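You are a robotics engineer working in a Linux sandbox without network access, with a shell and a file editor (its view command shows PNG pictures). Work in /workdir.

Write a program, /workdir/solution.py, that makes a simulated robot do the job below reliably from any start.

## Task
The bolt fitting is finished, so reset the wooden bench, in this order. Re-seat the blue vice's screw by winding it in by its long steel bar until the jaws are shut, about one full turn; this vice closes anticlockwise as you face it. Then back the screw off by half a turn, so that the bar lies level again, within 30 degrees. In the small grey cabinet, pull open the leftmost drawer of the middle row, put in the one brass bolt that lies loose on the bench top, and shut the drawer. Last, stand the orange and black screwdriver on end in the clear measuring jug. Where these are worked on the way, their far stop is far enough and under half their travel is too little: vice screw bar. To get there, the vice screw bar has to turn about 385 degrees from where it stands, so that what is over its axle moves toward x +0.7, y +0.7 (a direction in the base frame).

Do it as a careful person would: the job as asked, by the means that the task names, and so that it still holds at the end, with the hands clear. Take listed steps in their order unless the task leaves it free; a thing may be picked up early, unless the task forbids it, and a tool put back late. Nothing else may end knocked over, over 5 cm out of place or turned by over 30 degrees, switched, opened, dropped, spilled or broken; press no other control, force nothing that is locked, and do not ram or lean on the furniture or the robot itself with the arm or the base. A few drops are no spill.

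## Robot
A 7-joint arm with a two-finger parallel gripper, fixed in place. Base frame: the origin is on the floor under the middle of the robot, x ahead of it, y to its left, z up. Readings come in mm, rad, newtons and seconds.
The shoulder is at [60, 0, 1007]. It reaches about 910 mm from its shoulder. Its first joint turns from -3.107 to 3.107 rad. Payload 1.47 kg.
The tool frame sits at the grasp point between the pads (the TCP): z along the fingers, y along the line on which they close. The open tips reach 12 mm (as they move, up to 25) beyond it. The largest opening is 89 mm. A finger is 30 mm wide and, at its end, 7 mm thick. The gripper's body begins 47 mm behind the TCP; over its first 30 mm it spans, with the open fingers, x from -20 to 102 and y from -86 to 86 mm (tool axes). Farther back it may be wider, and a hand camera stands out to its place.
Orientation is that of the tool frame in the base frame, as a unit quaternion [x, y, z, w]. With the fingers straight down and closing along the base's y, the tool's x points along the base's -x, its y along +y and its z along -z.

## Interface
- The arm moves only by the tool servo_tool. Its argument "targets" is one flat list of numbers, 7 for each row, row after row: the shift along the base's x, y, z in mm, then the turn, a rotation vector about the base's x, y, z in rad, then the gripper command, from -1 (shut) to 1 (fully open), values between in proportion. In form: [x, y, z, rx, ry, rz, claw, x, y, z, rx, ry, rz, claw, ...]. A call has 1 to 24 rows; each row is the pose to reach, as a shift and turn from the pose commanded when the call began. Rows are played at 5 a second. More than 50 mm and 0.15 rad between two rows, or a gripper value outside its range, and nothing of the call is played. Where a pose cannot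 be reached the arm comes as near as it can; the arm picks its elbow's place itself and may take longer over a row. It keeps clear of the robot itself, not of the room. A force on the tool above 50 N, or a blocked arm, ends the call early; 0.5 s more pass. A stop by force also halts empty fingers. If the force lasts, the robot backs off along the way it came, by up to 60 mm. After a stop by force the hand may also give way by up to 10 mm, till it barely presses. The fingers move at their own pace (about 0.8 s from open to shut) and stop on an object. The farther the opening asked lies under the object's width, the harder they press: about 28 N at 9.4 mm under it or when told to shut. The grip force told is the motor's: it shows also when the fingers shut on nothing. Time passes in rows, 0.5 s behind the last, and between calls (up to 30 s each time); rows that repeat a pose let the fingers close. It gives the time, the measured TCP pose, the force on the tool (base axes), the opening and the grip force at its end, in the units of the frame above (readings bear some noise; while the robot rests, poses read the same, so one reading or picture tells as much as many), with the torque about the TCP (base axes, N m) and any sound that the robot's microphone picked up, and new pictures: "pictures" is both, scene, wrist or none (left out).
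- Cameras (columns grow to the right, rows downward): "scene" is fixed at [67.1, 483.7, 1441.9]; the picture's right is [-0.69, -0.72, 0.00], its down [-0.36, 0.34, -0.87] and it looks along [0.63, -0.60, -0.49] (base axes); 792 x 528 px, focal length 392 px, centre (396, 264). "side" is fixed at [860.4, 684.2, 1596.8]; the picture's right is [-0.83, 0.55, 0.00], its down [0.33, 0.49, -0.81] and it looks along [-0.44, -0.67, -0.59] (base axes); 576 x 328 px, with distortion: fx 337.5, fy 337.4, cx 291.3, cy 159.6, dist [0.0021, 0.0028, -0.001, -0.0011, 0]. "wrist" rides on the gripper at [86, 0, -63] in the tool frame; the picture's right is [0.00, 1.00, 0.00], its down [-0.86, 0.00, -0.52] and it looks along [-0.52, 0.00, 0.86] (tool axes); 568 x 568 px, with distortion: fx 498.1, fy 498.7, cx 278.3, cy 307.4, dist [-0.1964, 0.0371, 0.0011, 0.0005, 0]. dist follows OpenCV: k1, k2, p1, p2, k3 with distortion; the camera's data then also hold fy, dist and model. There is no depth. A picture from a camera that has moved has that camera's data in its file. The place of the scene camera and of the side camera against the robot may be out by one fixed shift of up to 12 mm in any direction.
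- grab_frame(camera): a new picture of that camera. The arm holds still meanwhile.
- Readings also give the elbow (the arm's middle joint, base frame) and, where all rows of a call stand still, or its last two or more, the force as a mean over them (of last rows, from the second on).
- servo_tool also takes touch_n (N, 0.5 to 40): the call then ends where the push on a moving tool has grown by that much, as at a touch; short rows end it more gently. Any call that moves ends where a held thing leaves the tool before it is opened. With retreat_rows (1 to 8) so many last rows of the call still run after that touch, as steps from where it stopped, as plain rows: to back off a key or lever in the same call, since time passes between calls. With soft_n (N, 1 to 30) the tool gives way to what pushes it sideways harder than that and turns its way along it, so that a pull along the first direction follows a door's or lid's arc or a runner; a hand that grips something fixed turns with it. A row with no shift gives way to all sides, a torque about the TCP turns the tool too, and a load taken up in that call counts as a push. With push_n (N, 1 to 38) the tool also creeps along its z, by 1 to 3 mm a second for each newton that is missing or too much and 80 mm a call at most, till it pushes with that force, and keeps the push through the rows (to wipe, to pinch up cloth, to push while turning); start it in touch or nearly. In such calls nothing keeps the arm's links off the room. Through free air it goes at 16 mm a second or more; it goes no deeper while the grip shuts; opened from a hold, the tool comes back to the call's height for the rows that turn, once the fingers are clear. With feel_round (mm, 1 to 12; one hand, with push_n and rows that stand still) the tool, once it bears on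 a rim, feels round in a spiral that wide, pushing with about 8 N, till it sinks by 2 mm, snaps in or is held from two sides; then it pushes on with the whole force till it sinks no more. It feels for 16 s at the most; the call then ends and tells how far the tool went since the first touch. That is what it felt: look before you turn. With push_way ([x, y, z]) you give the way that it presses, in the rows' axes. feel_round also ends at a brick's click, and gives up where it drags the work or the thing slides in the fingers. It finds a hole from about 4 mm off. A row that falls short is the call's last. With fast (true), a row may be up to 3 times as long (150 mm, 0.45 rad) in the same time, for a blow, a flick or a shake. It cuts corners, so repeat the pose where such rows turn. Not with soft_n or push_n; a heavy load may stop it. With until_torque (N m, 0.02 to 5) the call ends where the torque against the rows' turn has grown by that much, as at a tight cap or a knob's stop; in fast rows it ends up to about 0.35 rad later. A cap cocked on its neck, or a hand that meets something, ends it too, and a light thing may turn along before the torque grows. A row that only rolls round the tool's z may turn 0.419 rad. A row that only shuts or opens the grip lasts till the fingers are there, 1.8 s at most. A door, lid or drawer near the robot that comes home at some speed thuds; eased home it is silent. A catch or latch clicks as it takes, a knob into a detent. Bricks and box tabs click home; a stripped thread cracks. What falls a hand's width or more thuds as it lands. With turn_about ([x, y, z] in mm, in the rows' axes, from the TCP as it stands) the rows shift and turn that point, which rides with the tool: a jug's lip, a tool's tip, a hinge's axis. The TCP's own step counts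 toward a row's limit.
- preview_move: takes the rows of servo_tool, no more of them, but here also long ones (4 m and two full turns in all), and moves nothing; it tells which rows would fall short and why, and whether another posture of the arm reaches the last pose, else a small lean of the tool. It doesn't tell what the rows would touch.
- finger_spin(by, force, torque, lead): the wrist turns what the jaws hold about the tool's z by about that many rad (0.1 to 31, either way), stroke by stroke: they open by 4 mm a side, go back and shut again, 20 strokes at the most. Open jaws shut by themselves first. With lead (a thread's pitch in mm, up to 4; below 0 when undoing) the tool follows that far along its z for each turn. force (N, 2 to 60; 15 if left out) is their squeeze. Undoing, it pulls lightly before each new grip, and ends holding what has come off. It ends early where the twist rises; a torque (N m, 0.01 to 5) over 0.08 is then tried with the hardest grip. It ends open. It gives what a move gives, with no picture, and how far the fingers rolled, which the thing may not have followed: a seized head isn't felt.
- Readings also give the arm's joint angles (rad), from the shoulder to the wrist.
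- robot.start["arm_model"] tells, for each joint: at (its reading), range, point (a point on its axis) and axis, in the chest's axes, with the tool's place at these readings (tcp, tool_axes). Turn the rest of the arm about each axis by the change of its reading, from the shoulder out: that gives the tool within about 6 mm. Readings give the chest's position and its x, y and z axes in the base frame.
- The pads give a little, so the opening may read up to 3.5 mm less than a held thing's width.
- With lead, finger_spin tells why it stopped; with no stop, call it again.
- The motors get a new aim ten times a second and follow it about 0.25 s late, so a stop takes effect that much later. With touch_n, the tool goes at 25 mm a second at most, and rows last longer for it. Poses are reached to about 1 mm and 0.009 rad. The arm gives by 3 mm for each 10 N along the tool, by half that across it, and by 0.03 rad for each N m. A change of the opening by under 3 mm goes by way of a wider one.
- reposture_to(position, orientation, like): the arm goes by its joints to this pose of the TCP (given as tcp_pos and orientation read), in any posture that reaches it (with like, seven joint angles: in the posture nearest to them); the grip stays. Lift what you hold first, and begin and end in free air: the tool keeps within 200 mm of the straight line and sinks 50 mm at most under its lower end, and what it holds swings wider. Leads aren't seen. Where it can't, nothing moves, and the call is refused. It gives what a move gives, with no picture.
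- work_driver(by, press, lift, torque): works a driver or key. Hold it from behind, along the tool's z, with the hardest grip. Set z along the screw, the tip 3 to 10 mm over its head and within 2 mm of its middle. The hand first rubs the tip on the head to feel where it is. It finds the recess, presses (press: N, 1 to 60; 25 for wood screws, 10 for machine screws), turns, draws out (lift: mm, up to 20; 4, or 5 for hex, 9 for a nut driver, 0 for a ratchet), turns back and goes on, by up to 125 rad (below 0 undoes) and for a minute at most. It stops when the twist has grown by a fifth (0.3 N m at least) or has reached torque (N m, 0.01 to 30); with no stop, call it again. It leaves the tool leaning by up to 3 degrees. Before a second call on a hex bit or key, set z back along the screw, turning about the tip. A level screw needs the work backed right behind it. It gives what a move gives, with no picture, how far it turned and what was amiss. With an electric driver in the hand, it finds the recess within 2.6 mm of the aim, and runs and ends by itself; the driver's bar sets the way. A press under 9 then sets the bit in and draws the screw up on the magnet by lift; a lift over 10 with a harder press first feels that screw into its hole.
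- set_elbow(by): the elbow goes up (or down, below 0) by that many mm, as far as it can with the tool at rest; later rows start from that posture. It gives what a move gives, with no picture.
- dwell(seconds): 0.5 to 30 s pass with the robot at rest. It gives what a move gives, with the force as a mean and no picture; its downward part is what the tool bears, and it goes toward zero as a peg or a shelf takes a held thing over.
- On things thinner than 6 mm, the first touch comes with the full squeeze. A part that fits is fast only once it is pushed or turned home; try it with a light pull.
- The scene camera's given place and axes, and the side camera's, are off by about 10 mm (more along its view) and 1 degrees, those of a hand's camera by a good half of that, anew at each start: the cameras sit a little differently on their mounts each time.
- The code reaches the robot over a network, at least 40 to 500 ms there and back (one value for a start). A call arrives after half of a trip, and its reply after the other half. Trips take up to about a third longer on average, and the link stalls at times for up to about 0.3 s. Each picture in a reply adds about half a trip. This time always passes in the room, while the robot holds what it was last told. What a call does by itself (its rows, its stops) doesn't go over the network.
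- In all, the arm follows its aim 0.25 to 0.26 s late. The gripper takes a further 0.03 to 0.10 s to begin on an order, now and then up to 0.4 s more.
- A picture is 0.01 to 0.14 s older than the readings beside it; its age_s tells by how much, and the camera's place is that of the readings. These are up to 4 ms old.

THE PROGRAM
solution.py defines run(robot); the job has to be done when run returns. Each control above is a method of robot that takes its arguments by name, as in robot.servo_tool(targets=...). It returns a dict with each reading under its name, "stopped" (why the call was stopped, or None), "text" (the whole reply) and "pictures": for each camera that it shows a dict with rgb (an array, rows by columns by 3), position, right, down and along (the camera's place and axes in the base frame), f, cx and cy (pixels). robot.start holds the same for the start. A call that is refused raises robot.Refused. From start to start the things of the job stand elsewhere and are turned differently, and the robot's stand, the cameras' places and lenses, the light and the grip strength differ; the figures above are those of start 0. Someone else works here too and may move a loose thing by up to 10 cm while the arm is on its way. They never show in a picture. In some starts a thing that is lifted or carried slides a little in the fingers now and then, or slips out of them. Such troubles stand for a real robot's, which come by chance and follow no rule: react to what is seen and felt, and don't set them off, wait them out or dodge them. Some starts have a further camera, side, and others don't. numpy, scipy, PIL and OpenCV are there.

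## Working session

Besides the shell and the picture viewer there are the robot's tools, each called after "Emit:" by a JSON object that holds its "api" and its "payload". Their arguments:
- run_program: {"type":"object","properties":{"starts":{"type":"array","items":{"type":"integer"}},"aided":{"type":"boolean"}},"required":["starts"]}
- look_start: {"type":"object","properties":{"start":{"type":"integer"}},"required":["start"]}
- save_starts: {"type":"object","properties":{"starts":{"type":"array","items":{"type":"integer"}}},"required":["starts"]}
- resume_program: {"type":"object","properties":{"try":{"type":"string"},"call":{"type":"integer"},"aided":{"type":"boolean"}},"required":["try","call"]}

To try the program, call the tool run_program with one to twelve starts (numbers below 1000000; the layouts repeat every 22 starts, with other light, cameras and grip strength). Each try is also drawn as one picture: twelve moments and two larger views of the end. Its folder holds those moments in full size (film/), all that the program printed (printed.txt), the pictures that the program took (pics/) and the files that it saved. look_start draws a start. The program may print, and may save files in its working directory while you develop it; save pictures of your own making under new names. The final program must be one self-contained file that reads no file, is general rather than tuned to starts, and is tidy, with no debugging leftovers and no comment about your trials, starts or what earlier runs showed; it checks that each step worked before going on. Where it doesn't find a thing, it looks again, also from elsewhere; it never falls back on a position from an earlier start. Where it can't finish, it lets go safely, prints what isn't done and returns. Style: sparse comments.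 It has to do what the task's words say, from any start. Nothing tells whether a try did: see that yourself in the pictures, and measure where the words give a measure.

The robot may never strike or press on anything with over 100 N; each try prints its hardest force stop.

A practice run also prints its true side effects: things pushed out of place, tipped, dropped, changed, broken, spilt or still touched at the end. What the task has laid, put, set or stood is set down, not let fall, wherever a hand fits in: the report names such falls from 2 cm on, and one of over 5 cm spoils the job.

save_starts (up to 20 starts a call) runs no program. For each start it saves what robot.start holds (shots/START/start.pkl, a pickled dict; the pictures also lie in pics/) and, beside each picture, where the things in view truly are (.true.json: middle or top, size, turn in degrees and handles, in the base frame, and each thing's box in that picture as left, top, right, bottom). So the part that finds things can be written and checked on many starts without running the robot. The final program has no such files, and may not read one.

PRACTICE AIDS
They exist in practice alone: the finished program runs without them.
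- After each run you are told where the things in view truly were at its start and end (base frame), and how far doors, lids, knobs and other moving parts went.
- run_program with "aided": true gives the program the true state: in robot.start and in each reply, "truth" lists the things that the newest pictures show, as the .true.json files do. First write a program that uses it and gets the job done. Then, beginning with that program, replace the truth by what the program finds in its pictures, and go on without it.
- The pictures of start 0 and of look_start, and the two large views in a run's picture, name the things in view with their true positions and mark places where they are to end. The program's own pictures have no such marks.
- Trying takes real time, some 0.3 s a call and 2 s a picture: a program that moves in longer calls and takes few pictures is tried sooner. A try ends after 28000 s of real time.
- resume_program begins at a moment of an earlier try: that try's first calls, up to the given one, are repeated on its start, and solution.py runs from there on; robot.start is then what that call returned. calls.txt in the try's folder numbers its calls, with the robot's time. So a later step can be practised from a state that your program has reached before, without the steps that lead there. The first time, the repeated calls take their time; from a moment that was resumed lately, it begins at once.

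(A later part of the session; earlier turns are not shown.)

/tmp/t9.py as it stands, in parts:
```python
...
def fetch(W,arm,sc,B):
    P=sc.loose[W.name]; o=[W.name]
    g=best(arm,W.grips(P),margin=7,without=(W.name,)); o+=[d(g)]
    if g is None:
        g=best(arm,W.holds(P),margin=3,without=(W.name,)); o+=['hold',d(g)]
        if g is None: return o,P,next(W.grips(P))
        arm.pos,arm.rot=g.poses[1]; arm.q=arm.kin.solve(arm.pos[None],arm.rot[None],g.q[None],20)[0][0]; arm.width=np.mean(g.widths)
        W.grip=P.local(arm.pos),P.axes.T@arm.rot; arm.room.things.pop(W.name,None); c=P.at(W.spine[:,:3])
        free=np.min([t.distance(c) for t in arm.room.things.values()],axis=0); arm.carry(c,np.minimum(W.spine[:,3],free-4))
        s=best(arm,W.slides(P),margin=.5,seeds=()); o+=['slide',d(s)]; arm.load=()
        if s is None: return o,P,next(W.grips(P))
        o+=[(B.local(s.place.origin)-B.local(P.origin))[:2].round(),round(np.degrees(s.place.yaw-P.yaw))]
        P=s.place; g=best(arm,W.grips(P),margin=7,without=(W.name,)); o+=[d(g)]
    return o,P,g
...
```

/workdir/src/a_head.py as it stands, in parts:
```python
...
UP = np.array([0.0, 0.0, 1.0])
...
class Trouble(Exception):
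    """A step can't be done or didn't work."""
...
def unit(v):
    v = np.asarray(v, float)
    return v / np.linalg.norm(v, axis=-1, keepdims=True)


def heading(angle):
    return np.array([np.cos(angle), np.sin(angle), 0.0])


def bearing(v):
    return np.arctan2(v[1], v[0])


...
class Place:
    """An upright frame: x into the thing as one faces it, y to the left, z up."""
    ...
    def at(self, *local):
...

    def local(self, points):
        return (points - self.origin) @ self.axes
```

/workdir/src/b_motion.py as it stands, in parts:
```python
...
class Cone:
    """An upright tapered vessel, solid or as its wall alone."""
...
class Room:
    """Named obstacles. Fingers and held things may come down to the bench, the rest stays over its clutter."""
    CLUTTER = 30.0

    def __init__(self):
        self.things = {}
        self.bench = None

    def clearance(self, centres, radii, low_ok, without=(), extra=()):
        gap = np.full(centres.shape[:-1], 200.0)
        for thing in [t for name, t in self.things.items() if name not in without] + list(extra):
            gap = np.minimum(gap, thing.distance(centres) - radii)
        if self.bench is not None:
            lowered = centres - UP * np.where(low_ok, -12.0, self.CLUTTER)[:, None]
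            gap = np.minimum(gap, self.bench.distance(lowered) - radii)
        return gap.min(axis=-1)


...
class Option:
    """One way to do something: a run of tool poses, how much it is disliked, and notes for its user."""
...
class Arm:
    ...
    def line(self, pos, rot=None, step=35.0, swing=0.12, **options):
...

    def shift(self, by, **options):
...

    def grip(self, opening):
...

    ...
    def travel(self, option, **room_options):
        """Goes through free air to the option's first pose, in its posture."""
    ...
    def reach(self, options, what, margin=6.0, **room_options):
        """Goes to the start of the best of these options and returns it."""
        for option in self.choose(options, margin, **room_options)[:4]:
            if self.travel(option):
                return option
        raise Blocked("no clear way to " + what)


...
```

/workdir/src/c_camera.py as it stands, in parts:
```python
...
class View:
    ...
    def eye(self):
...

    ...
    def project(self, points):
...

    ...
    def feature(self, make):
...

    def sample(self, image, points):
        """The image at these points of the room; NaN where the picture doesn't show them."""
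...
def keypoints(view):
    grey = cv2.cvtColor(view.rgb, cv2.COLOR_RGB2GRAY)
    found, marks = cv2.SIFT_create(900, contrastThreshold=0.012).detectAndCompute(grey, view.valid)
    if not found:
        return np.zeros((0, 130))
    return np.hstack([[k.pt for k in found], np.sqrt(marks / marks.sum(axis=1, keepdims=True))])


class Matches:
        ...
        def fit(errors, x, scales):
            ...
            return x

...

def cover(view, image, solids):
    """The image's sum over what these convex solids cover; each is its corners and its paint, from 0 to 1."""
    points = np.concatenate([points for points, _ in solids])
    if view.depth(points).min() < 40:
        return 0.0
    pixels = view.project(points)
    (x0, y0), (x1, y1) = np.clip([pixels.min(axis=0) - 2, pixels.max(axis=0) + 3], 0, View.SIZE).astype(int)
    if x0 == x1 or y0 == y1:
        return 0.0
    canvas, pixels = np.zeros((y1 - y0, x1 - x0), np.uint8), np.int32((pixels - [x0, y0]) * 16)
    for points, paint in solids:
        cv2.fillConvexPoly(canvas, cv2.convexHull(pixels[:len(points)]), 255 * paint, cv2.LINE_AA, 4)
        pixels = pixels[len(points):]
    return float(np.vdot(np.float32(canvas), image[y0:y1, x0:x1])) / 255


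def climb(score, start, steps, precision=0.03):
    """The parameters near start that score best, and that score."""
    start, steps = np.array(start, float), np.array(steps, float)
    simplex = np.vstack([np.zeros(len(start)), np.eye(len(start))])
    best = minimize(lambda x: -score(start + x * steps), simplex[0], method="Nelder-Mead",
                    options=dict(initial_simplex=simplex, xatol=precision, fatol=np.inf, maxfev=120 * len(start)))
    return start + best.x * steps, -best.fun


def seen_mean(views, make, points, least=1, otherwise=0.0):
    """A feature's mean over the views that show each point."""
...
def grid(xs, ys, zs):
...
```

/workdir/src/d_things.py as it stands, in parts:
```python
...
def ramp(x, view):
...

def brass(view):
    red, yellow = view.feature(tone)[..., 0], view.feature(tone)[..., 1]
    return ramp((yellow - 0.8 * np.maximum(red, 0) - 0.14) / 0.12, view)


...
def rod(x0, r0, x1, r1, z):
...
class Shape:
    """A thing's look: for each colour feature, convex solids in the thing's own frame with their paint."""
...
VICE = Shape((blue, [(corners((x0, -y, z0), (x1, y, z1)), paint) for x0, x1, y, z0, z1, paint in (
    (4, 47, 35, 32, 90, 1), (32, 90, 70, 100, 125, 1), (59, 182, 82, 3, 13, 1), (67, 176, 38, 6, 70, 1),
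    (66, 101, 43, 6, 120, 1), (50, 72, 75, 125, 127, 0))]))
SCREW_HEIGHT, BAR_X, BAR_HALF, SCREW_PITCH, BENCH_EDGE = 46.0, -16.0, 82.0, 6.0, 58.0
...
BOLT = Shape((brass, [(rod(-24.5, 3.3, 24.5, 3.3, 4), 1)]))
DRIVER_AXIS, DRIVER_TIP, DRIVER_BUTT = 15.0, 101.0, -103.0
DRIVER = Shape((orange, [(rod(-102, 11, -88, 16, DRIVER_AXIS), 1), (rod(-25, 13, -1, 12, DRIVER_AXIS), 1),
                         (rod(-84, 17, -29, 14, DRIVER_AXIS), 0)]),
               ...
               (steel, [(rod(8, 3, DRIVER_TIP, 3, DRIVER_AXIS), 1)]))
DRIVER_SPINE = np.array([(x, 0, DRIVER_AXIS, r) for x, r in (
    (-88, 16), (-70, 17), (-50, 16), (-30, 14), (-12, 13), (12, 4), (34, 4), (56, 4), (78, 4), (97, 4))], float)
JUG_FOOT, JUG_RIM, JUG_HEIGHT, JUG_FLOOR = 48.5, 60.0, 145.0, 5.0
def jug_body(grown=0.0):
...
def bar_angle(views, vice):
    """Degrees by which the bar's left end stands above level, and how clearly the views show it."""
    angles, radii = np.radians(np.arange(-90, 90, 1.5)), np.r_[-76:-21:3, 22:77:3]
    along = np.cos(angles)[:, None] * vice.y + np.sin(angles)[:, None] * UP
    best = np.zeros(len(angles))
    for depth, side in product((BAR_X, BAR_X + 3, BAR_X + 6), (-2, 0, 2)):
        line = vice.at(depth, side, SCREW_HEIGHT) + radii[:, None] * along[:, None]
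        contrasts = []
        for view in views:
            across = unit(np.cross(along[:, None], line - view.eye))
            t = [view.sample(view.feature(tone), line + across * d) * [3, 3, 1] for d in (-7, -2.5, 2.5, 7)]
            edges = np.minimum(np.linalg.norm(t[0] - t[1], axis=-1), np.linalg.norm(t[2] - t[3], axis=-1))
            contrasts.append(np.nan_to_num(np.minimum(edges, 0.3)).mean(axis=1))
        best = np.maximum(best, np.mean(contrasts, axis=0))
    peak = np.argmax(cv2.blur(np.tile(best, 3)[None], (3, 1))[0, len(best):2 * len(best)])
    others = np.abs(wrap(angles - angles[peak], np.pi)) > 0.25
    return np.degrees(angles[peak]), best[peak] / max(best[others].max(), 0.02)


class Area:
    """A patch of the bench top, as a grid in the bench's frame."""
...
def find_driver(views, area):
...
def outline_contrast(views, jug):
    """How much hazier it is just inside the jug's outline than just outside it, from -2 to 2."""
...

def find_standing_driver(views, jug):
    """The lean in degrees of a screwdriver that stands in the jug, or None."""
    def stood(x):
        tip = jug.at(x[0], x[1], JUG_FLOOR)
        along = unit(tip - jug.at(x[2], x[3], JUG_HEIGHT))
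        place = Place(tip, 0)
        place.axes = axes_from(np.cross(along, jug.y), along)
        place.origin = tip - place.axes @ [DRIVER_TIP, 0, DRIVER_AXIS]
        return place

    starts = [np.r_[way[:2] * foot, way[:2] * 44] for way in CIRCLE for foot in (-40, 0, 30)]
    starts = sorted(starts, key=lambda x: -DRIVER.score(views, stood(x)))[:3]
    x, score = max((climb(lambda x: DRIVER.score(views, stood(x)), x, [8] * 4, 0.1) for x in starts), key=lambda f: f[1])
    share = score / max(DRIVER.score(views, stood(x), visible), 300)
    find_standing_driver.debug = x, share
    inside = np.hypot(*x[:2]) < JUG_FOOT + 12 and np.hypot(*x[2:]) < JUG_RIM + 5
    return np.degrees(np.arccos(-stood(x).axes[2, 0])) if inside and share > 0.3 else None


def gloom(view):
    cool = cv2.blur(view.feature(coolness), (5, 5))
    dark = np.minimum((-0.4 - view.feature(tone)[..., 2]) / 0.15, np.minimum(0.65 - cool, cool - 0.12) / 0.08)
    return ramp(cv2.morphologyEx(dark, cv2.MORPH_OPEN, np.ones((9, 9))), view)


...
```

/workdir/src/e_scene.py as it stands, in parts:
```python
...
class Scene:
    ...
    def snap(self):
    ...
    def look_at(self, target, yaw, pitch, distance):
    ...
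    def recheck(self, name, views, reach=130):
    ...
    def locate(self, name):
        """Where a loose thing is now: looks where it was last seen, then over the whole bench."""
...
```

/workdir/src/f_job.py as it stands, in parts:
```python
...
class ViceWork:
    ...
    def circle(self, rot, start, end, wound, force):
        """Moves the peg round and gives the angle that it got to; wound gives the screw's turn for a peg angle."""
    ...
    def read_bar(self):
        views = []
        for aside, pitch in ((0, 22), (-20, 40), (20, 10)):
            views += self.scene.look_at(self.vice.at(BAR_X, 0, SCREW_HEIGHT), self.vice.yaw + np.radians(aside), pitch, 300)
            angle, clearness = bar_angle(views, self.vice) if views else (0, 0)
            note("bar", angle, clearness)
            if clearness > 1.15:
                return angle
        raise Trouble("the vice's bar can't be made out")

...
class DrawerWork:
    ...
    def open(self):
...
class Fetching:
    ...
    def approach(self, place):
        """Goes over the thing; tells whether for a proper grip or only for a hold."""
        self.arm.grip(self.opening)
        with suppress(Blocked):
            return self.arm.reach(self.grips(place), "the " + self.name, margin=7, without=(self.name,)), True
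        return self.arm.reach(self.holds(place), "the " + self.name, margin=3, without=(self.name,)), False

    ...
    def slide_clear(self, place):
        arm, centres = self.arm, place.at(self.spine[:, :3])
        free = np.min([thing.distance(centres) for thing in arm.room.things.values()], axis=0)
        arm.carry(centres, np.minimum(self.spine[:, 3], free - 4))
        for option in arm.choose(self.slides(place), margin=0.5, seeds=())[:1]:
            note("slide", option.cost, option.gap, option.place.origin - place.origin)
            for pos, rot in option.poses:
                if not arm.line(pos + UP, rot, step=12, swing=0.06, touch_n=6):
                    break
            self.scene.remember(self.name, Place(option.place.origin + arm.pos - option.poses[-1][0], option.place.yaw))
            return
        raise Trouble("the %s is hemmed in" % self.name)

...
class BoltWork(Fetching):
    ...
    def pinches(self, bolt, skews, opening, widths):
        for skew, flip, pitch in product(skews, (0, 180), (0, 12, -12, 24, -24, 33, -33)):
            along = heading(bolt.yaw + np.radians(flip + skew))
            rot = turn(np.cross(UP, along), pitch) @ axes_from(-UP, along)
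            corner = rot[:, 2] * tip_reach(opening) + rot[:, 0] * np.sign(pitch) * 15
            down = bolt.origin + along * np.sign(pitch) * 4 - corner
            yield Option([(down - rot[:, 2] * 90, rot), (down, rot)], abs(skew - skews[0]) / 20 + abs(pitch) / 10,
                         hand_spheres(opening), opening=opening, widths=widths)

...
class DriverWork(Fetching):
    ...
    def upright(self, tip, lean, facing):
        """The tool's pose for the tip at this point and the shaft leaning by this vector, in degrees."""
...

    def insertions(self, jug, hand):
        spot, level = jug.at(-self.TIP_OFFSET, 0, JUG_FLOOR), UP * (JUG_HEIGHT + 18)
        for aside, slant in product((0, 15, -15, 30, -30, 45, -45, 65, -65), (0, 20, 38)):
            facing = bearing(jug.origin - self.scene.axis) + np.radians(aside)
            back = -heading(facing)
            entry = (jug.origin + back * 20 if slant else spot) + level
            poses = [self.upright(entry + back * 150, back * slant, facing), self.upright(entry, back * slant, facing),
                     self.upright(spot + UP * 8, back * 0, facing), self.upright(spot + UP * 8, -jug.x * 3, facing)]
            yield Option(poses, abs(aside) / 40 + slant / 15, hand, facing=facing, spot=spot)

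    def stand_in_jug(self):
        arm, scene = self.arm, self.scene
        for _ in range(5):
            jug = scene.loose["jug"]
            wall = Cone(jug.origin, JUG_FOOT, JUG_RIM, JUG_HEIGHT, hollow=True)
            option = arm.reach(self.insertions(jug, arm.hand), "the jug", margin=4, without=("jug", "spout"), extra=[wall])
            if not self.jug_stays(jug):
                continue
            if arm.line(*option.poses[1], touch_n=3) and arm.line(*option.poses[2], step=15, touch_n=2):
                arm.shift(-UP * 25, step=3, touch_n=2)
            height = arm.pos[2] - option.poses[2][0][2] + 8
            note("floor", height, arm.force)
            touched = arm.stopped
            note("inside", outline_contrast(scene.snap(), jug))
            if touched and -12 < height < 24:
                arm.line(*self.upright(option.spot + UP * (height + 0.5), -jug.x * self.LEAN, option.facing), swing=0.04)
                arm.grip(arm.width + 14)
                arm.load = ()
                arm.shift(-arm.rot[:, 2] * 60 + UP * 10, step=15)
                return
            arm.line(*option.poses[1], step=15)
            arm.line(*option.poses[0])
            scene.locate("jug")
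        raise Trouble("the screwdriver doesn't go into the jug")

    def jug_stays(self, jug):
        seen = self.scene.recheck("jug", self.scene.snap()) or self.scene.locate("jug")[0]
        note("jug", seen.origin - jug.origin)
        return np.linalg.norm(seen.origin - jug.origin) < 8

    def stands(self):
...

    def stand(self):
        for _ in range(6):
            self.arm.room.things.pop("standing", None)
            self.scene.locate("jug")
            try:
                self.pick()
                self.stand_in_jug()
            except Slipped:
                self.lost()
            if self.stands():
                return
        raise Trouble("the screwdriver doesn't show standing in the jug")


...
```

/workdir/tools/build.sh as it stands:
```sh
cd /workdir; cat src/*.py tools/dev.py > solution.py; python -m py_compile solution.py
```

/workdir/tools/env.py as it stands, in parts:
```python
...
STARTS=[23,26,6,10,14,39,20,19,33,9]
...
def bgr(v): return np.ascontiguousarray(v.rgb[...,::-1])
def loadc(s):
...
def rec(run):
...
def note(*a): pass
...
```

Emit:
{"api": "run_program", "payload": {"starts": [0]}}

```text
start 0: the program ran to its end; ended at 403 s after 181 calls; force stops 0; side effects: none; picture: runs/014_start0/film.png
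truly, at the start (base frame, mm): vice screw bar middle [602.0, 303.0, 886.0], turned to 385.0 degrees (shut 0.0, open 200.0); middle left small parts cabinet drawer middle [706.0, -330.0, 977.0], slid to 0.0 (shut 0.0, open 125.0); brass bolt middle [597.0, -3.0, 844.0], turned -45.0 degrees; middle left small parts cabinet drawer inside top [707.0, -331.0, 949.0], turned -135.0 degrees; cross screwdriver middle [395.0, -165.0, 855.0], turned -61.0 degrees; measuring jug middle [725.0, -74.0, 912.0], turned -45.0 degrees
truly, at the end (base frame, mm): vice screw bar middle [604.0, 301.0, 886.0], turned to 182.6 degrees (shut 0.0, open 200.0); middle left small parts cabinet drawer middle [706.0, -330.0, 977.0], slid to -0.0 (shut 0.0, open 125.0); brass bolt middle [676.0, -300.0, 953.0], turned -46.0 degrees; middle left small parts cabinet drawer inside top [707.0, -331.0, 949.0], turned -135.0 degrees; cross screwdriver middle [681.0, -34.0, 944.0], turned -47.0 degrees; measuring jug middle [725.0, -74.0, 912.0], turned -45.0 degrees
truly, parts that move: vice screw bar turns from 0 (shut) to 200 (open) degrees: 385 at the start, -0 to 385 on the way, 182.6 at the end; middle left small parts cabinet drawer slides from 0 (shut) to 125 (open) mm: 0 at the start, 0 to 124.4 on the way, -0 at the end; top left small parts cabinet drawer slides from 0 (shut) to 125 (open) mm: 0 at the start, 0 to 0 on the way, 0 at the end; top second small parts cabinet drawer slides from 0 (shut) to 125 (open) mm: 0 at the start, 0 to 0 on the way, 0 at the end; top third small parts cabinet drawer slides from 0 (shut) to 125 (open) mm: 0 at the start, 0 to 0 on the way, 0 at the end; top right small parts cabinet drawer slides from 0 (shut) to 125 (open) mm: 0 at the start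, 0 to 0 on the way, 0 at the end; middle third small parts cabinet drawer slides from 0 (shut) to 125 (open) mm: 0 at the start, 0 to 0 on the way, 0 at the end; middle right small parts cabinet drawer slides from 0 (shut) to 125 (open) mm: 0 at the start, 0 to 0 on the way, 0 at the end
Stopped: the screwdriver can't be found. Not done: standing the screwdriver in the jug.
```

```bash
cd /workdir; cut -c1-150 runs/014_start0/notes.txt | grep -v " pic " | grep -v "place to look" | head -70; ls runs/014_start0
```

```text
50/65 find jug [712.6 -62.4 840.7] 315.9 [np.float64(1.53)]
72/93 find bolt [597.   -2.7 840.6] -44.4 (np.float32(1.0), np.float64(0.67))
72/95 find screwdriver [ 394.7 -164.7  840.6] 298.5 (np.float32(1.41), np.float64(0.66))
72/97 find jug [713.1 -62.2 840.6] 315.9 [np.float64(1.53)]
86/108 bar 25.5 1.4
91/112 reach the vice's bar cost 0.0 0.9 gap 15.0 [ 1.1  0.8 -0.   1.4 -1.4  1.8  2.3]
116/140 stop 520.4 519.1 [ 0.5 -0.5  0.6]
138/164 bar -9.0 1.3
148/173 reach the drawer cost 0.0 2.0 gap 5.1 [-0.1  0.4 -0.   2.3  0.9 -1.  -0.4]
151/176 face 0.4 [-2.   1.1  0.7] stopped in row 5: the force on the tool changed by as much a
154/179 tab 55.7 [0.5 1.2 0.3]
159/188 pulled 121.5 55.7 [-1.6 -2.3  1.3]
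172/203 find bolt [596.8  -2.7 840.6] -44.7 (np.float32(1.0), np.float64(0.68))
172/203 find jug [713.3 -62.8 840.6] 317.2 [np.float64(1.72)]
178/208 reach the bolt cost 0.9 2.0 gap 12.0 [-0.   0.2  0.   1.8 -0.   1.1 -2. ]
180/211 find bolt [596.8  -3.4 840.6] -45.4 (np.float32(1.0), np.float64(0.72))
180/211 seen [-0.  -0.8  0. ] -0.6
187/217 bench -0.2 [-0.5  0.3  0.3]
189/219 held 6.2 [-0.4  0.5 -0.3]
196/228 reach the open drawer cost 0.0 0.8 gap 19.5 [-0.5  0.4  0.2  1.2 -0.1  1.6 -2.7]
202/237 over floor 23.7 [-0.1 -0.5  0.8]
214/246 brass 565.0 819.0
221/252 reach the drawer cost 0.0 1.7 gap 5.1 [ 0.2  0.2 -0.   2.6  1.1 -1.1 -0.3]
229/259 face 0.3 [-2.2  1.5  1. ] stopped in row 15: the force on the tool changed by as much 
233/266 find jug [712.5 -61.8 840.6] 315.8 [np.float64(1.42)]
239/272 find screwdriver [ 394.3 -165.3  840.6] 297.5 (np.float32(1.43), np.float64(0.72))
239/272 find jug None None [np.float64(0.0), np.float64(0.19), np.float64(0.0), np.floa
248/279 reach the screwdriver cost 0.0 1.8 gap 19.2 [-0.1 -0.7 -0.1  2.7 -0.3  1.1 -2.1]
249/282 find screwdriver [ 395.1 -166.   840.6] 298.5 (np.float32(1.37), np.float64(0.37))
249/282 seen [ 0.7 -0.6  0. ] 1.0
257/289 held 33.3 [0.  0.2 0.4]
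264/298 reach the jug cost 0.0 1.1 gap 14.0 [ 0.4 -0.5 -0.1  2.6  0.9 -0.5 -0.9]
264/300 find jug None None [np.float64(0.24), np.float64(0.15), np.float64(0.27), np.fl
268/306 find jug [712.9 -62.  840.6] 315.5 [np.float64(1.31)]
268/306 jug [ 0.5 -0.3  0. ]
282/324 floor -1.5 [ 0.6 -0.7  0.7]
282/326 inside 1.1
300/343 stands None (array([-11.5,  39. , -50.6,   0.5]), np.float64(-0.07686537
306/350 find jug [712.4 -62.1 840.6] 315.9 [np.float64(1.46)]
312/357 find screwdriver None None (np.float32(1.37), np.float64(0.37))
323/369 find screwdriver None None (np.float32(1.37), np.float64(0.37))
346/393 find screwdriver None None (np.float32(1.37), np.float64(0.37))
351/398 find screwdriver None None (np.float32(1.37), np.float64(0.37))
360/409 find screwdriver None None (np.float32(1.37), np.float64(0.37))
365/413 find screwdriver None None (np.float32(1.37), np.float64(0.37))
376/425 find screwdriver None None (np.float32(1.37), np.float64(0.37))
381/430 find screwdriver None None (np.float32(1.37), np.float64(0.37))
391/441 find screwdriver None None (np.float32(1.37), np.float64(0.37))
394/445 find screwdriver None None (np.float32(1.37), np.float64(0.37))
401/454 end (array([611.8, 293.1, 840.6]), -0.7841437672905406) (array([ 550.5, -380.6,  840.6]), -0.787388427395614)
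calls.txt
film
film.png
notes.txt
pics
printed.txt
rec.pkl
solution.py
```

View /workdir/runs/014_start0/film.png

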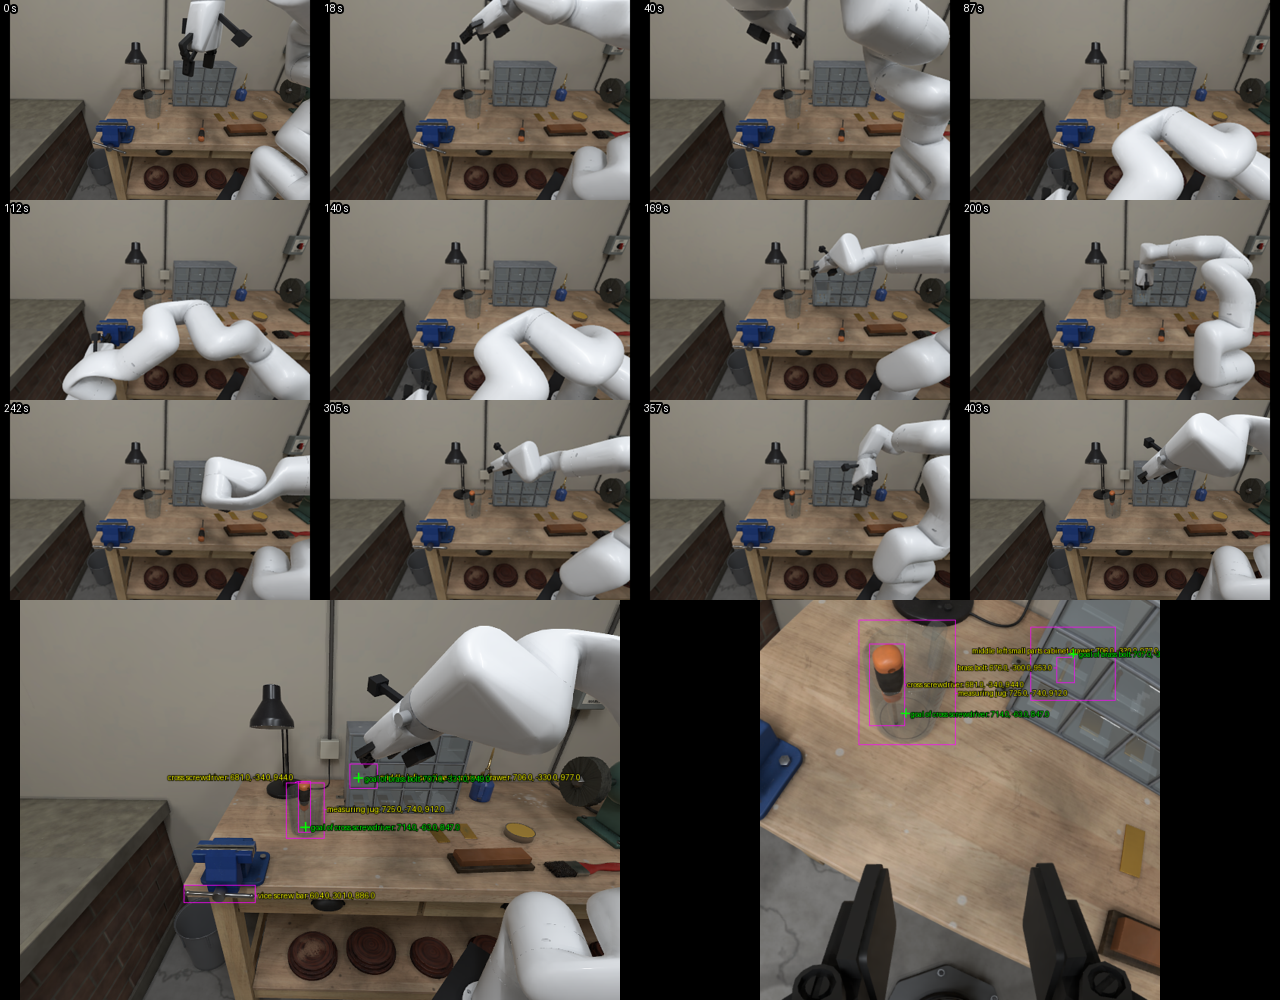

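```bash
cd /workdir; grep -n -B1 -E " (bar|inside|stands|brass|seen|held) |find jug None" runs/014_start0/notes.txt | grep pic | cut -c1-40 | tr '\n' ' '; cat > /tmp/t13.py <<'E'
exec(open('/workdir/tools/env.py').read())
R,V,m=rec(sys.argv[1]); ims=[]
for k in map(int,sys.argv[2:]):
    v=V[k]; im=bgr(v); c,_=cv2.findContours(v.valid,cv2.RETR_LIST,cv2.CHAIN_APPROX_SIMPLE); cv2.drawContours(im,c,-1,(0,255,0),1); cv2.putText(im,str(k),(10,40),0,1.2,(0,0,255),2); ims.append(cv2.resize(im,(480,480),interpolation=cv2.INTER_AREA))
n=4 if len(ims)>3 else len(ims)
while len(ims)%n: ims.append(ims[0]*0)
cv2.imwrite('/workdir/view/a.png',np.vstack([np.hstack(ims[k:k+n]) for k in range(0,len(ims),n)]))
E
cp /tmp/t13.py tools/pics.py; python tools/pics.py 014_start0 14 18 21 22 24 25 26 17
```

```text
32-86/108 pic 13 37-138/164 pic 14 58-214/246 pic 18 75-264/299 pic 22 82-282/326 pic 24 87-300/342 pic 26 
```

View /workdir/view/a.png

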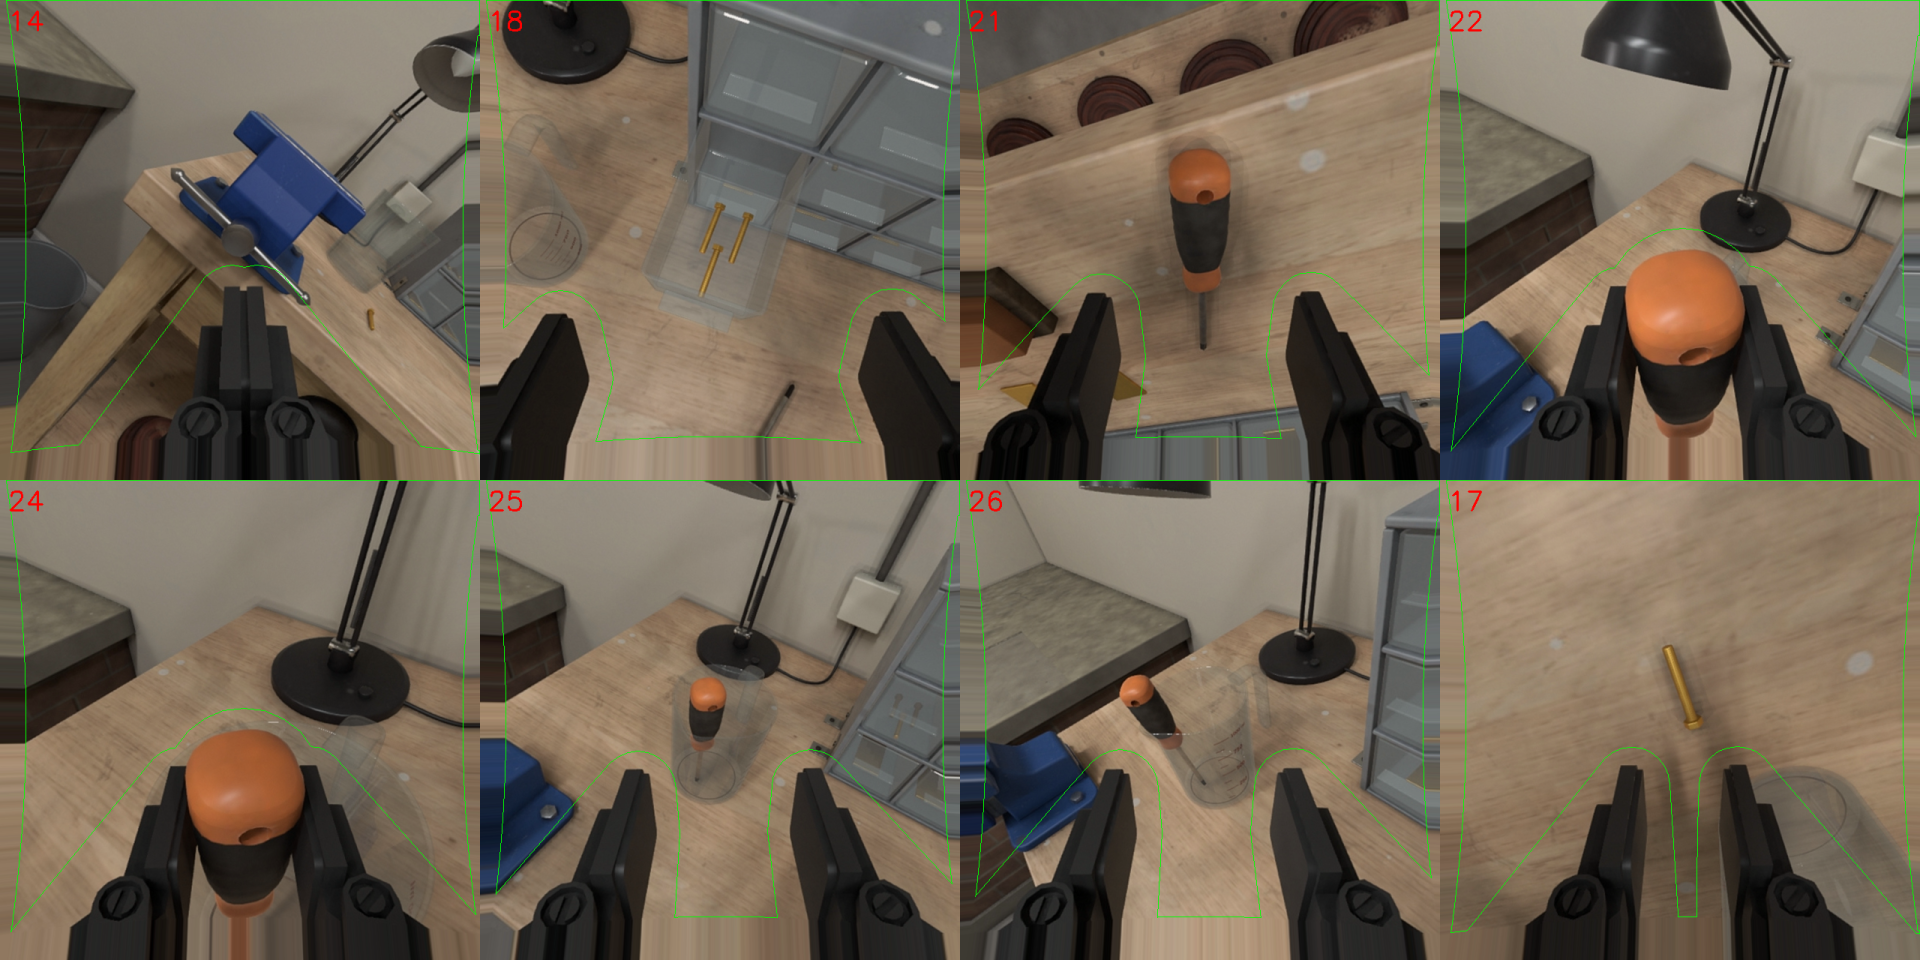

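```bash
cd /workdir; cat > /tmp/t14.py <<'E'
exec(open('/workdir/tools/env.py').read())
R,V,m=rec('014_start0'); vice=Place(*R['vice']); jug=Place(*R['loose']['jug']); ims=[]
for k in (13,14):
    v=V[k]; im=bgr(v); a,c=bar_angle([v],vice); print(a,c)
    for ang,col in ((a,(0,0,255)),(2.6 if k==14 else 25,(0,255,0))):
        al=np.cos(np.radians(ang))*vice.y+np.sin(np.radians(ang))*UP
        for p in v.project(vice.at(BAR_X+(3.4 if k==14 else 0),0,46)+np.linspace(-80,80,17)[:,None]*al): cv2.circle(im,tuple(np.int32(p)),1,col,-1)
    ims.append(im[150:450,180:480]); t=v.feature(tone); ims.append(np.uint8(np.clip(128+t*[300,300,100],0,255))[150:450,180:480])
for k in (25,26):
    v=V[k]; im=bgr(v)
    tip=jug.at(-25,0,5); along=unit(tip-jug.at(-50,0,145))
    for p in v.project(tip-np.linspace(0,204,13)[:,None]*along): cv2.circle(im,tuple(np.int32(p)),1,(0,255,0),-1)
    for p in v.project(jug.at(jug_body())): cv2.circle(im,tuple(np.int32(p)),1,(255,0,0),-1)
    ims.append(im[200:500,150:450]); ims.append(np.uint8(127+127*np.dstack([v.feature(f) for f in (black,steel,orange)]))[200:500,150:450])
cv2.imwrite('/workdir/view/a.png',cv2.resize(np.vstack([np.hstack(ims[:4]),np.hstack(ims[4:])]),None,fx=1.4,fy=1.4))
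E
python /tmp/t14.py
```

```text
25.5 1.3338680879428075
-9.0 1.3316692617082315
```

View /workdir/view/a.png

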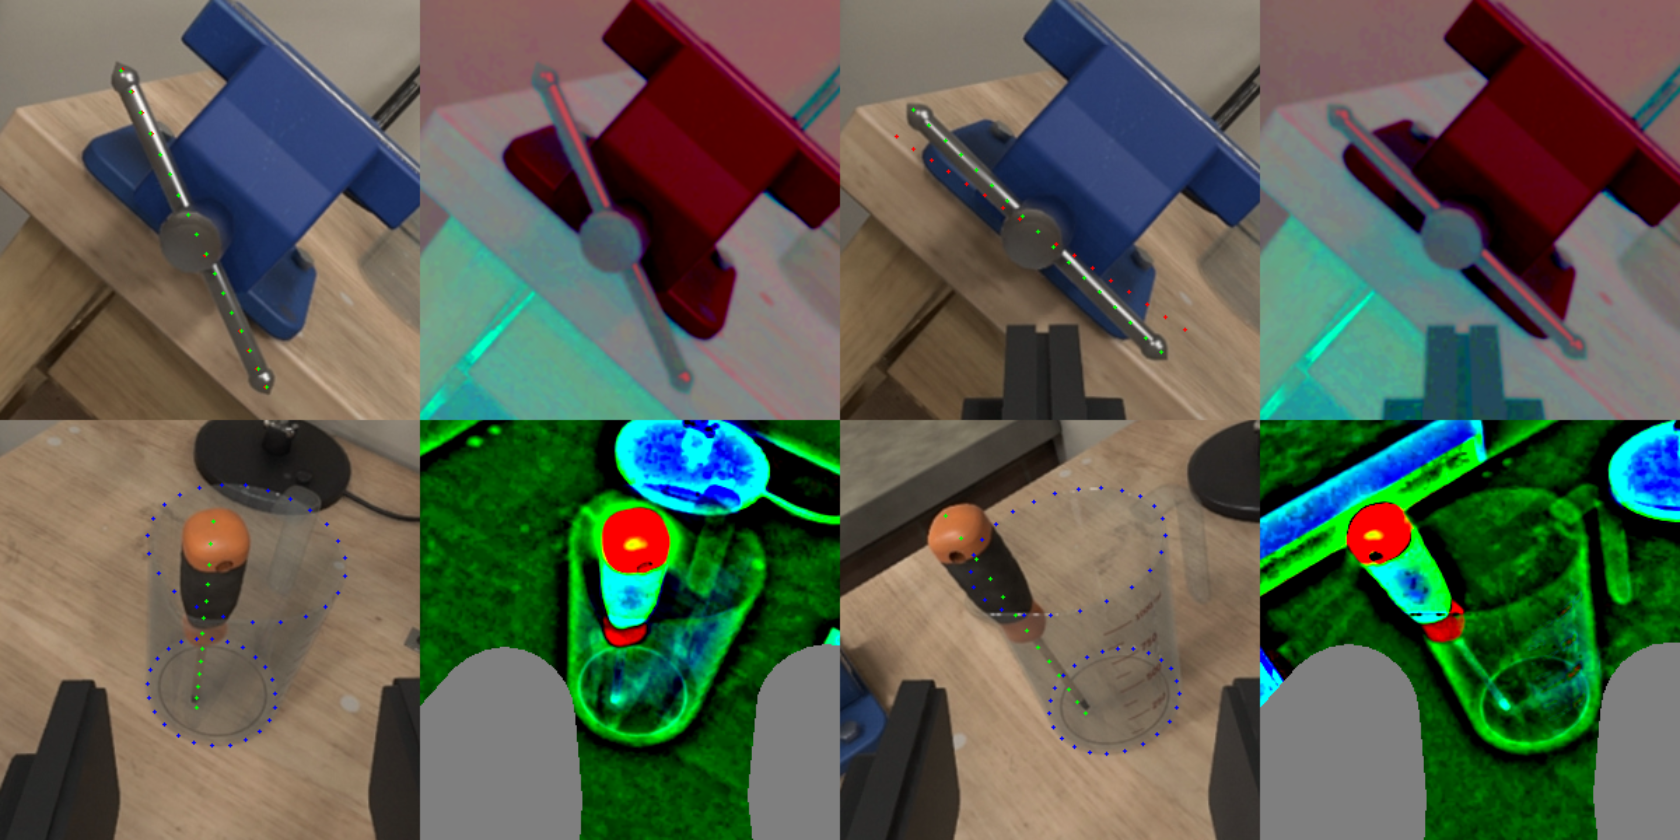

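```bash
cd /workdir; python - <<'E'
p='src/c_camera.py'; s=open(p).read()
old=s[s.index('def cover('):s.index('def climb(')]
new='''def cover(view, image, solids):
    """The image's sum over what these convex solids cover; each is its corners and its paint, from 0 to 1."""
    if not all(paint for _, paint in solids):
        solids = sorted(solids, key=lambda solid: -np.linalg.norm(solid[0].mean(axis=0) - view.eye))
'''+old.split('\n',2)[2]
s=s.replace(old,new); open(p,'w').write(s)
p='src/d_things.py'; s=open(p).read()
old=s[s.index('DRIVER = Shape('):s.index('DRIVER_SPINE =')]
new='''BUTT, GRIP, COLLAR, SHAFT = (rod(*part, DRIVER_AXIS) for part in (
    (-102, 11, -88, 16), (-86, 16.5, -27, 13), (-25, 13, -1, 12), (8, 3, DRIVER_TIP, 3)))
DRIVER = Shape((orange, [(BUTT, 1), (GRIP, 0), (COLLAR, 1)]), (black, [(BUTT, 0), (GRIP, 1), (COLLAR, 0)]),
               (steel, [(GRIP, 0), (COLLAR, 0), (SHAFT, 1)]))
'''
s=s.replace(old,new)
s=s.replace("DRIVER_AXIS, DRIVER_TIP, DRIVER_BUTT = 15.0, 101.0, -103.0","DRIVER_AXIS, DRIVER_TIP = 15.0, 101.0")
old=s[s.index('def find_standing_driver('):s.index('def gloom(')]
new='''def butt_over(views, jug):
    """Where the screwdriver's orange end shows over the jug's rim, or None."""
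    ticks = np.arange(-100, 101, 5)
    points = jug.at(grid(ticks, ticks, np.arange(JUG_HEIGHT, JUG_HEIGHT + 70, 5))).reshape(-1, 3)
    votes = seen_mean(views, orange, points[:, None] + np.vstack([np.eye(3), -np.eye(3)]) * 9, 2, -1).mean(axis=1)
    return points[votes > votes.max() - 0.1].mean(axis=0) if votes.max() > 0.5 else None


'''
s=s.replace(old,new)
s=s.replace("""            contrasts.append(np.nan_to_num(np.minimum(edges, 0.3)).mean(axis=1))
""","""            greys = np.minimum(*(view.sample(view.feature(grey), line + across * d) for d in (-2, 2)))
            contrasts.append(np.nan_to_num(np.minimum(edges, 0.3) * np.maximum(greys, 0)).mean(axis=1))
""")
s=s.replace('''def brass(view):''','''def grey(view):
    cool = view.feature(coolness)
    return ramp(np.minimum(cool - 0.06, 0.75 - cool) / 0.1, view)


def brass(view):''')
open(p,'w').write(s)
p='src/c_camera.py'; s=open(p).read()
s=s.replace("""    grey = cv2.cvtColor(view.rgb, cv2.COLOR_RGB2GRAY)
    found, marks = cv2.SIFT_create(900, contrastThreshold=0.012).detectAndCompute(grey, view.valid)""","""    image = cv2.cvtColor(view.rgb, cv2.COLOR_RGB2GRAY)
    found, marks = cv2.SIFT_create(900, contrastThreshold=0.012).detectAndCompute(image, view.valid)""")
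open(p,'w').write(s)
p='src/b_motion.py'; s=open(p).read()
s=s.replace('''stays over its clutter."""
    CLUTTER = 30.0
''','''stays over its clutter."""
''')
s=s.replace("without=(), extra=()):","without=(), extra=(), clutter=30.0):").replace("self.CLUTTER","clutter")
s=s.replace('''            if self.travel(option):''','''            if self.travel(option):''')
open(p,'w').write(s)
p='src/f_job.py'; s=open(p).read()
s=s.replace('margin=3, without=(self.name,)), False','margin=3, without=(self.name,), clutter=12), False')
s=s.replace("margin=0.5, seeds=())","margin=0.5, seeds=(), clutter=12)")
s=s.replace("(0, 12, -12, 24, -24, 33, -33)","(0, 12, -12, 20, -20, 27, -27)")
old=s[s.index('    def insertions('):s.index('    def stand(self):')]
new='''    def insertions(self, jug, hand):
        """Each begins slanted, so that the camera sees the jug past the handle."""
        spot, level = jug.at(-self.TIP_OFFSET, 0, JUG_FLOOR), UP * (JUG_HEIGHT + 22)
        for aside, slant in product((0, 15, -15, 30, -30, 45, -45, 65, -65), (0, 20, 38)):
            facing = bearing(jug.origin - self.scene.axis) + np.radians(aside)
            back = -heading(facing)
            poses = [self.upright(jug.origin + level + back * 130, back * 30, facing),
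                     self.upright(jug.origin + level + back * slant / 2, back * slant, facing),
                     self.upright(spot + UP * 12, back * 0, facing), self.upright(spot + UP * 4, -jug.x * 3, facing)]
            yield Option(poses, abs(aside) / 40 + slant / 15, hand, facing=facing, spot=spot)

    def insert(self, option, jug, trusted):
        """Lowers the tip to the jug's floor, leans the handle into the spout and lets go; or else comes out again."""
        arm = self.arm
        start, entry, low = option.poses[:3]
        if arm.line(*entry, touch_n=3) and arm.line(*low, step=15, touch_n=2):
            arm.shift(-UP * 35, step=3, touch_n=2)
        height = arm.pos[2] - low[0][2] + 12
        note("floor", height, arm.force, arm.stopped)
        if arm.stopped and -20 < height < 24 and (trusted or outline_contrast(self.scene.snap(), jug) > 0.45):
            arm.line(*self.upright(option.spot + UP * (height + 0.5), -jug.x * self.LEAN, option.facing), swing=0.04)
            arm.grip(arm.width + 14)
            arm.load = ()
            arm.shift(-arm.rot[:, 2] * 60 + UP * 10, step=15)
            return True
        if arm.pos[2] < entry[0][2] - 5:
            arm.line(*entry, step=15)
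        arm.line(*start)
        return False

    def stand_in_jug(self):
        arm, scene, trusted = self.arm, self.scene, False
        for _ in range(6):
            jug = scene.loose["jug"]
            wall = Cone(jug.origin, JUG_FOOT, JUG_RIM, JUG_HEIGHT, hollow=True)
            option = arm.reach(self.insertions(jug, arm.hand), "the jug", margin=4, without=("jug", "spout"), extra=[wall])
            seen = scene.recheck("jug", scene.snap())
            there = trusted if seen is None else np.linalg.norm(seen.origin - jug.origin) < 8
            if there and self.insert(option, jug, trusted):
                scene.loose["jug"] = jug
                return
            trusted = np.linalg.norm(scene.locate("jug")[0].origin - jug.origin) < 8
        raise Trouble("the screwdriver doesn't go into the jug")

    def stands(self):
        scene, jug, views = self.scene, self.scene.loose["jug"], []
        self.arm.room.things["standing"] = Cone(jug.origin + UP * 130, 65, 100, 85)
        for aside, pitch in ((-20, 45), (25, 30), (0, 60)):
            views += scene.look_at(jug.at(0, 0, 150), bearing(jug.origin - scene.axis) + np.radians(aside), pitch, 400)
            butt = butt_over(views, jug) if len(views) > 1 else None
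            if butt is not None:
                note("stands", jug.local(butt))
                return True
        return False

'''
s=s.replace(old,new); open(p,'w').write(s)
E
cat > /tmp/t15.py <<'E'
exec(open('/workdir/tools/env.py').read())
R,V,m=rec('014_start0'); vice=Place(*R['vice']); jug=Place(*R['loose']['jug'])
print([bar_angle([V[k]],vice) for k in (13,14)], jug.local(butt_over(V[25:27],jug)), butt_over([V[10],V[19],V[6]],jug))
B=Place(vice.at(58,0,0),vice.yaw)
for k in (20,21): print(find_driver([V[k]],Area(B,(0,-700),(400,-300))).origin,find_driver.debug)
for s in STARTS+[1]:
    th,V,m,B=loadc(s); B.origin[2]=840.4
    o=[s]+['%.0f/%.2f'%bar_angle([v],B) for v in V['vice']]
    for tag in ('sd','ring2'):
        P=find_driver(V[tag],Area(B,(58,-800),(500,0))); sd=th['cross screwdriver']; o+=[None if P is None else (P.origin-sd['centre'])[:2].round(1),getattr(find_driver,'debug',0)[1]]
    o+=[VICE.fit(V['ring2']+V['vice'],B,3)[0].origin-B.origin]
    print(*o)
E
python /tmp/t15.py; sed -i 's/margin=3,without=(W.name,))/margin=3,without=(W.name,),clutter=12)/; s/seeds=())/seeds=(),clutter=12)/' /tmp/t9.py; python /tmp/t9.py 0 1 6 8 14 17 20
```

```text
[(np.float64(25.5), np.float64(14.472159714674724)), (np.float64(3.0000000000000004), np.float64(8.876151594195477))] [-56.56  -0.   192.97] None
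[ 394.28 -165.3   840.62] (np.float32(1.37), np.float64(0.71))
[ 394.97 -165.76  840.62] (np.float32(1.37), np.float64(0.68))
23 29/1.51 26/14.33 [ 0.2 -1.1] 0.77 [-0.   0.1] 0.68 [-1.14 -0.3   0.  ]
26 27/2.23 26/9.35 [1.4 0.2] 0.83 [ 0.5 -0.1] 0.63 [0.5  0.71 0.  ]
6 27/2.13 26/14.47 [1.7 0.7] 0.73 [ 1.1 -0.1] 0.68 [0.44 0.91 0.  ]
10 27/2.00 26/15.00 [ 1.  -2.4] 0.82 None 0.82 [ 0.29 -1.35  0.  ]
14 27/1.83 26/8.00 [-0.1  0. ] 0.78 [-0.3  0.2] 0.71 [-1.39  0.74  0.  ]
39 29/2.16 26/14.09 [-1.4 -0.6] 0.77 [-1.  -0.9] 0.66 [-0.59  0.02  0.  ]
20 29/2.21 26/15.00 [ 2.2 -1.8] 0.74 [ 1.3 -1.8] 0.71 [ 0.63 -1.5   0.  ]
19 34/1.35 26/9.96 [-1.7 -1. ] 0.73 [-2.   0.8] 0.73 [-1.9   1.11  0.  ]
33 29/2.30 26/15.00 [ 1.2 -1.3] 0.79 [ 0.  -0.8] 0.66 [0.36 0.   0.  ]
9 29/2.08 26/13.23 [-0.9 -1.5] 0.74 [-2.1  0.3] 0.73 [-0.72 -1.31  0.  ]
1 27/2.30 26/14.59 [1.  0.2] 0.75 [0.8 0.6] 0.66 [-0.25  0.74  0.  ]
0 bolt 0.0/1.0 g12 screwdriver 0.0/1.7 g19 jug 0.8/2.2 g13 1.4
1 bolt 0.0/0.8 g12 screwdriver 0.0/0.7 g19 jug 0.0/2.4 g9 1.2
6 bolt NONE hold 2.7/3.6 g13 slide 1.6/2.6 g10 [-16. -58.] 0 0.0/1.0 g12 screwdriver 0.0/0.6 g19 jug 0.8/2.2 g13 1.8
8 bolt 0.0/1.0 g12 screwdriver NONE hold 0.5/1.2 g14 slide 1.9/3.2 g4 [-58. -16.] 45 0.0/0.9 g12 jug 0.8/2.3 g13 2.5
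14 bolt 0.0/1.0 g12 screwdriver NONE hold 1.3/2.4 g8 slide 2.1/3.1 g9 [-106.  -28.] -45 0.0/0.5 g19 jug 0.8/2.3 g13 2.1
17 bolt 0.0/1.0 g12 screwdriver 0.0/1.7 g19 jug 0.8/2.3 g13 1.3
20 bolt 0.0/1.0 g12 screwdriver 0.0/1.6 g19 jug 0.8/2.2 g13 1.0
```

```bash
cd /workdir; sed -i 's/clearness > 1.15/clearness > 2.5/' src/f_job.py; sh tools/build.sh; cat > tools/n.sh <<'E'
#!/bin/sh
# compact notes of a run
for r in "$@"; do echo "== $r"; cut -c1-${W:-130} /workdir/runs/$r/notes.txt | grep -v " pic " | grep -v "place to look from cost" | sed 's/np.float[0-9]*//g; s/stopped in row.*/STOP/'; cat /workdir/runs/$r/printed.txt; done
E
chmod +x tools/n.sh
```

```text
(no output)
```

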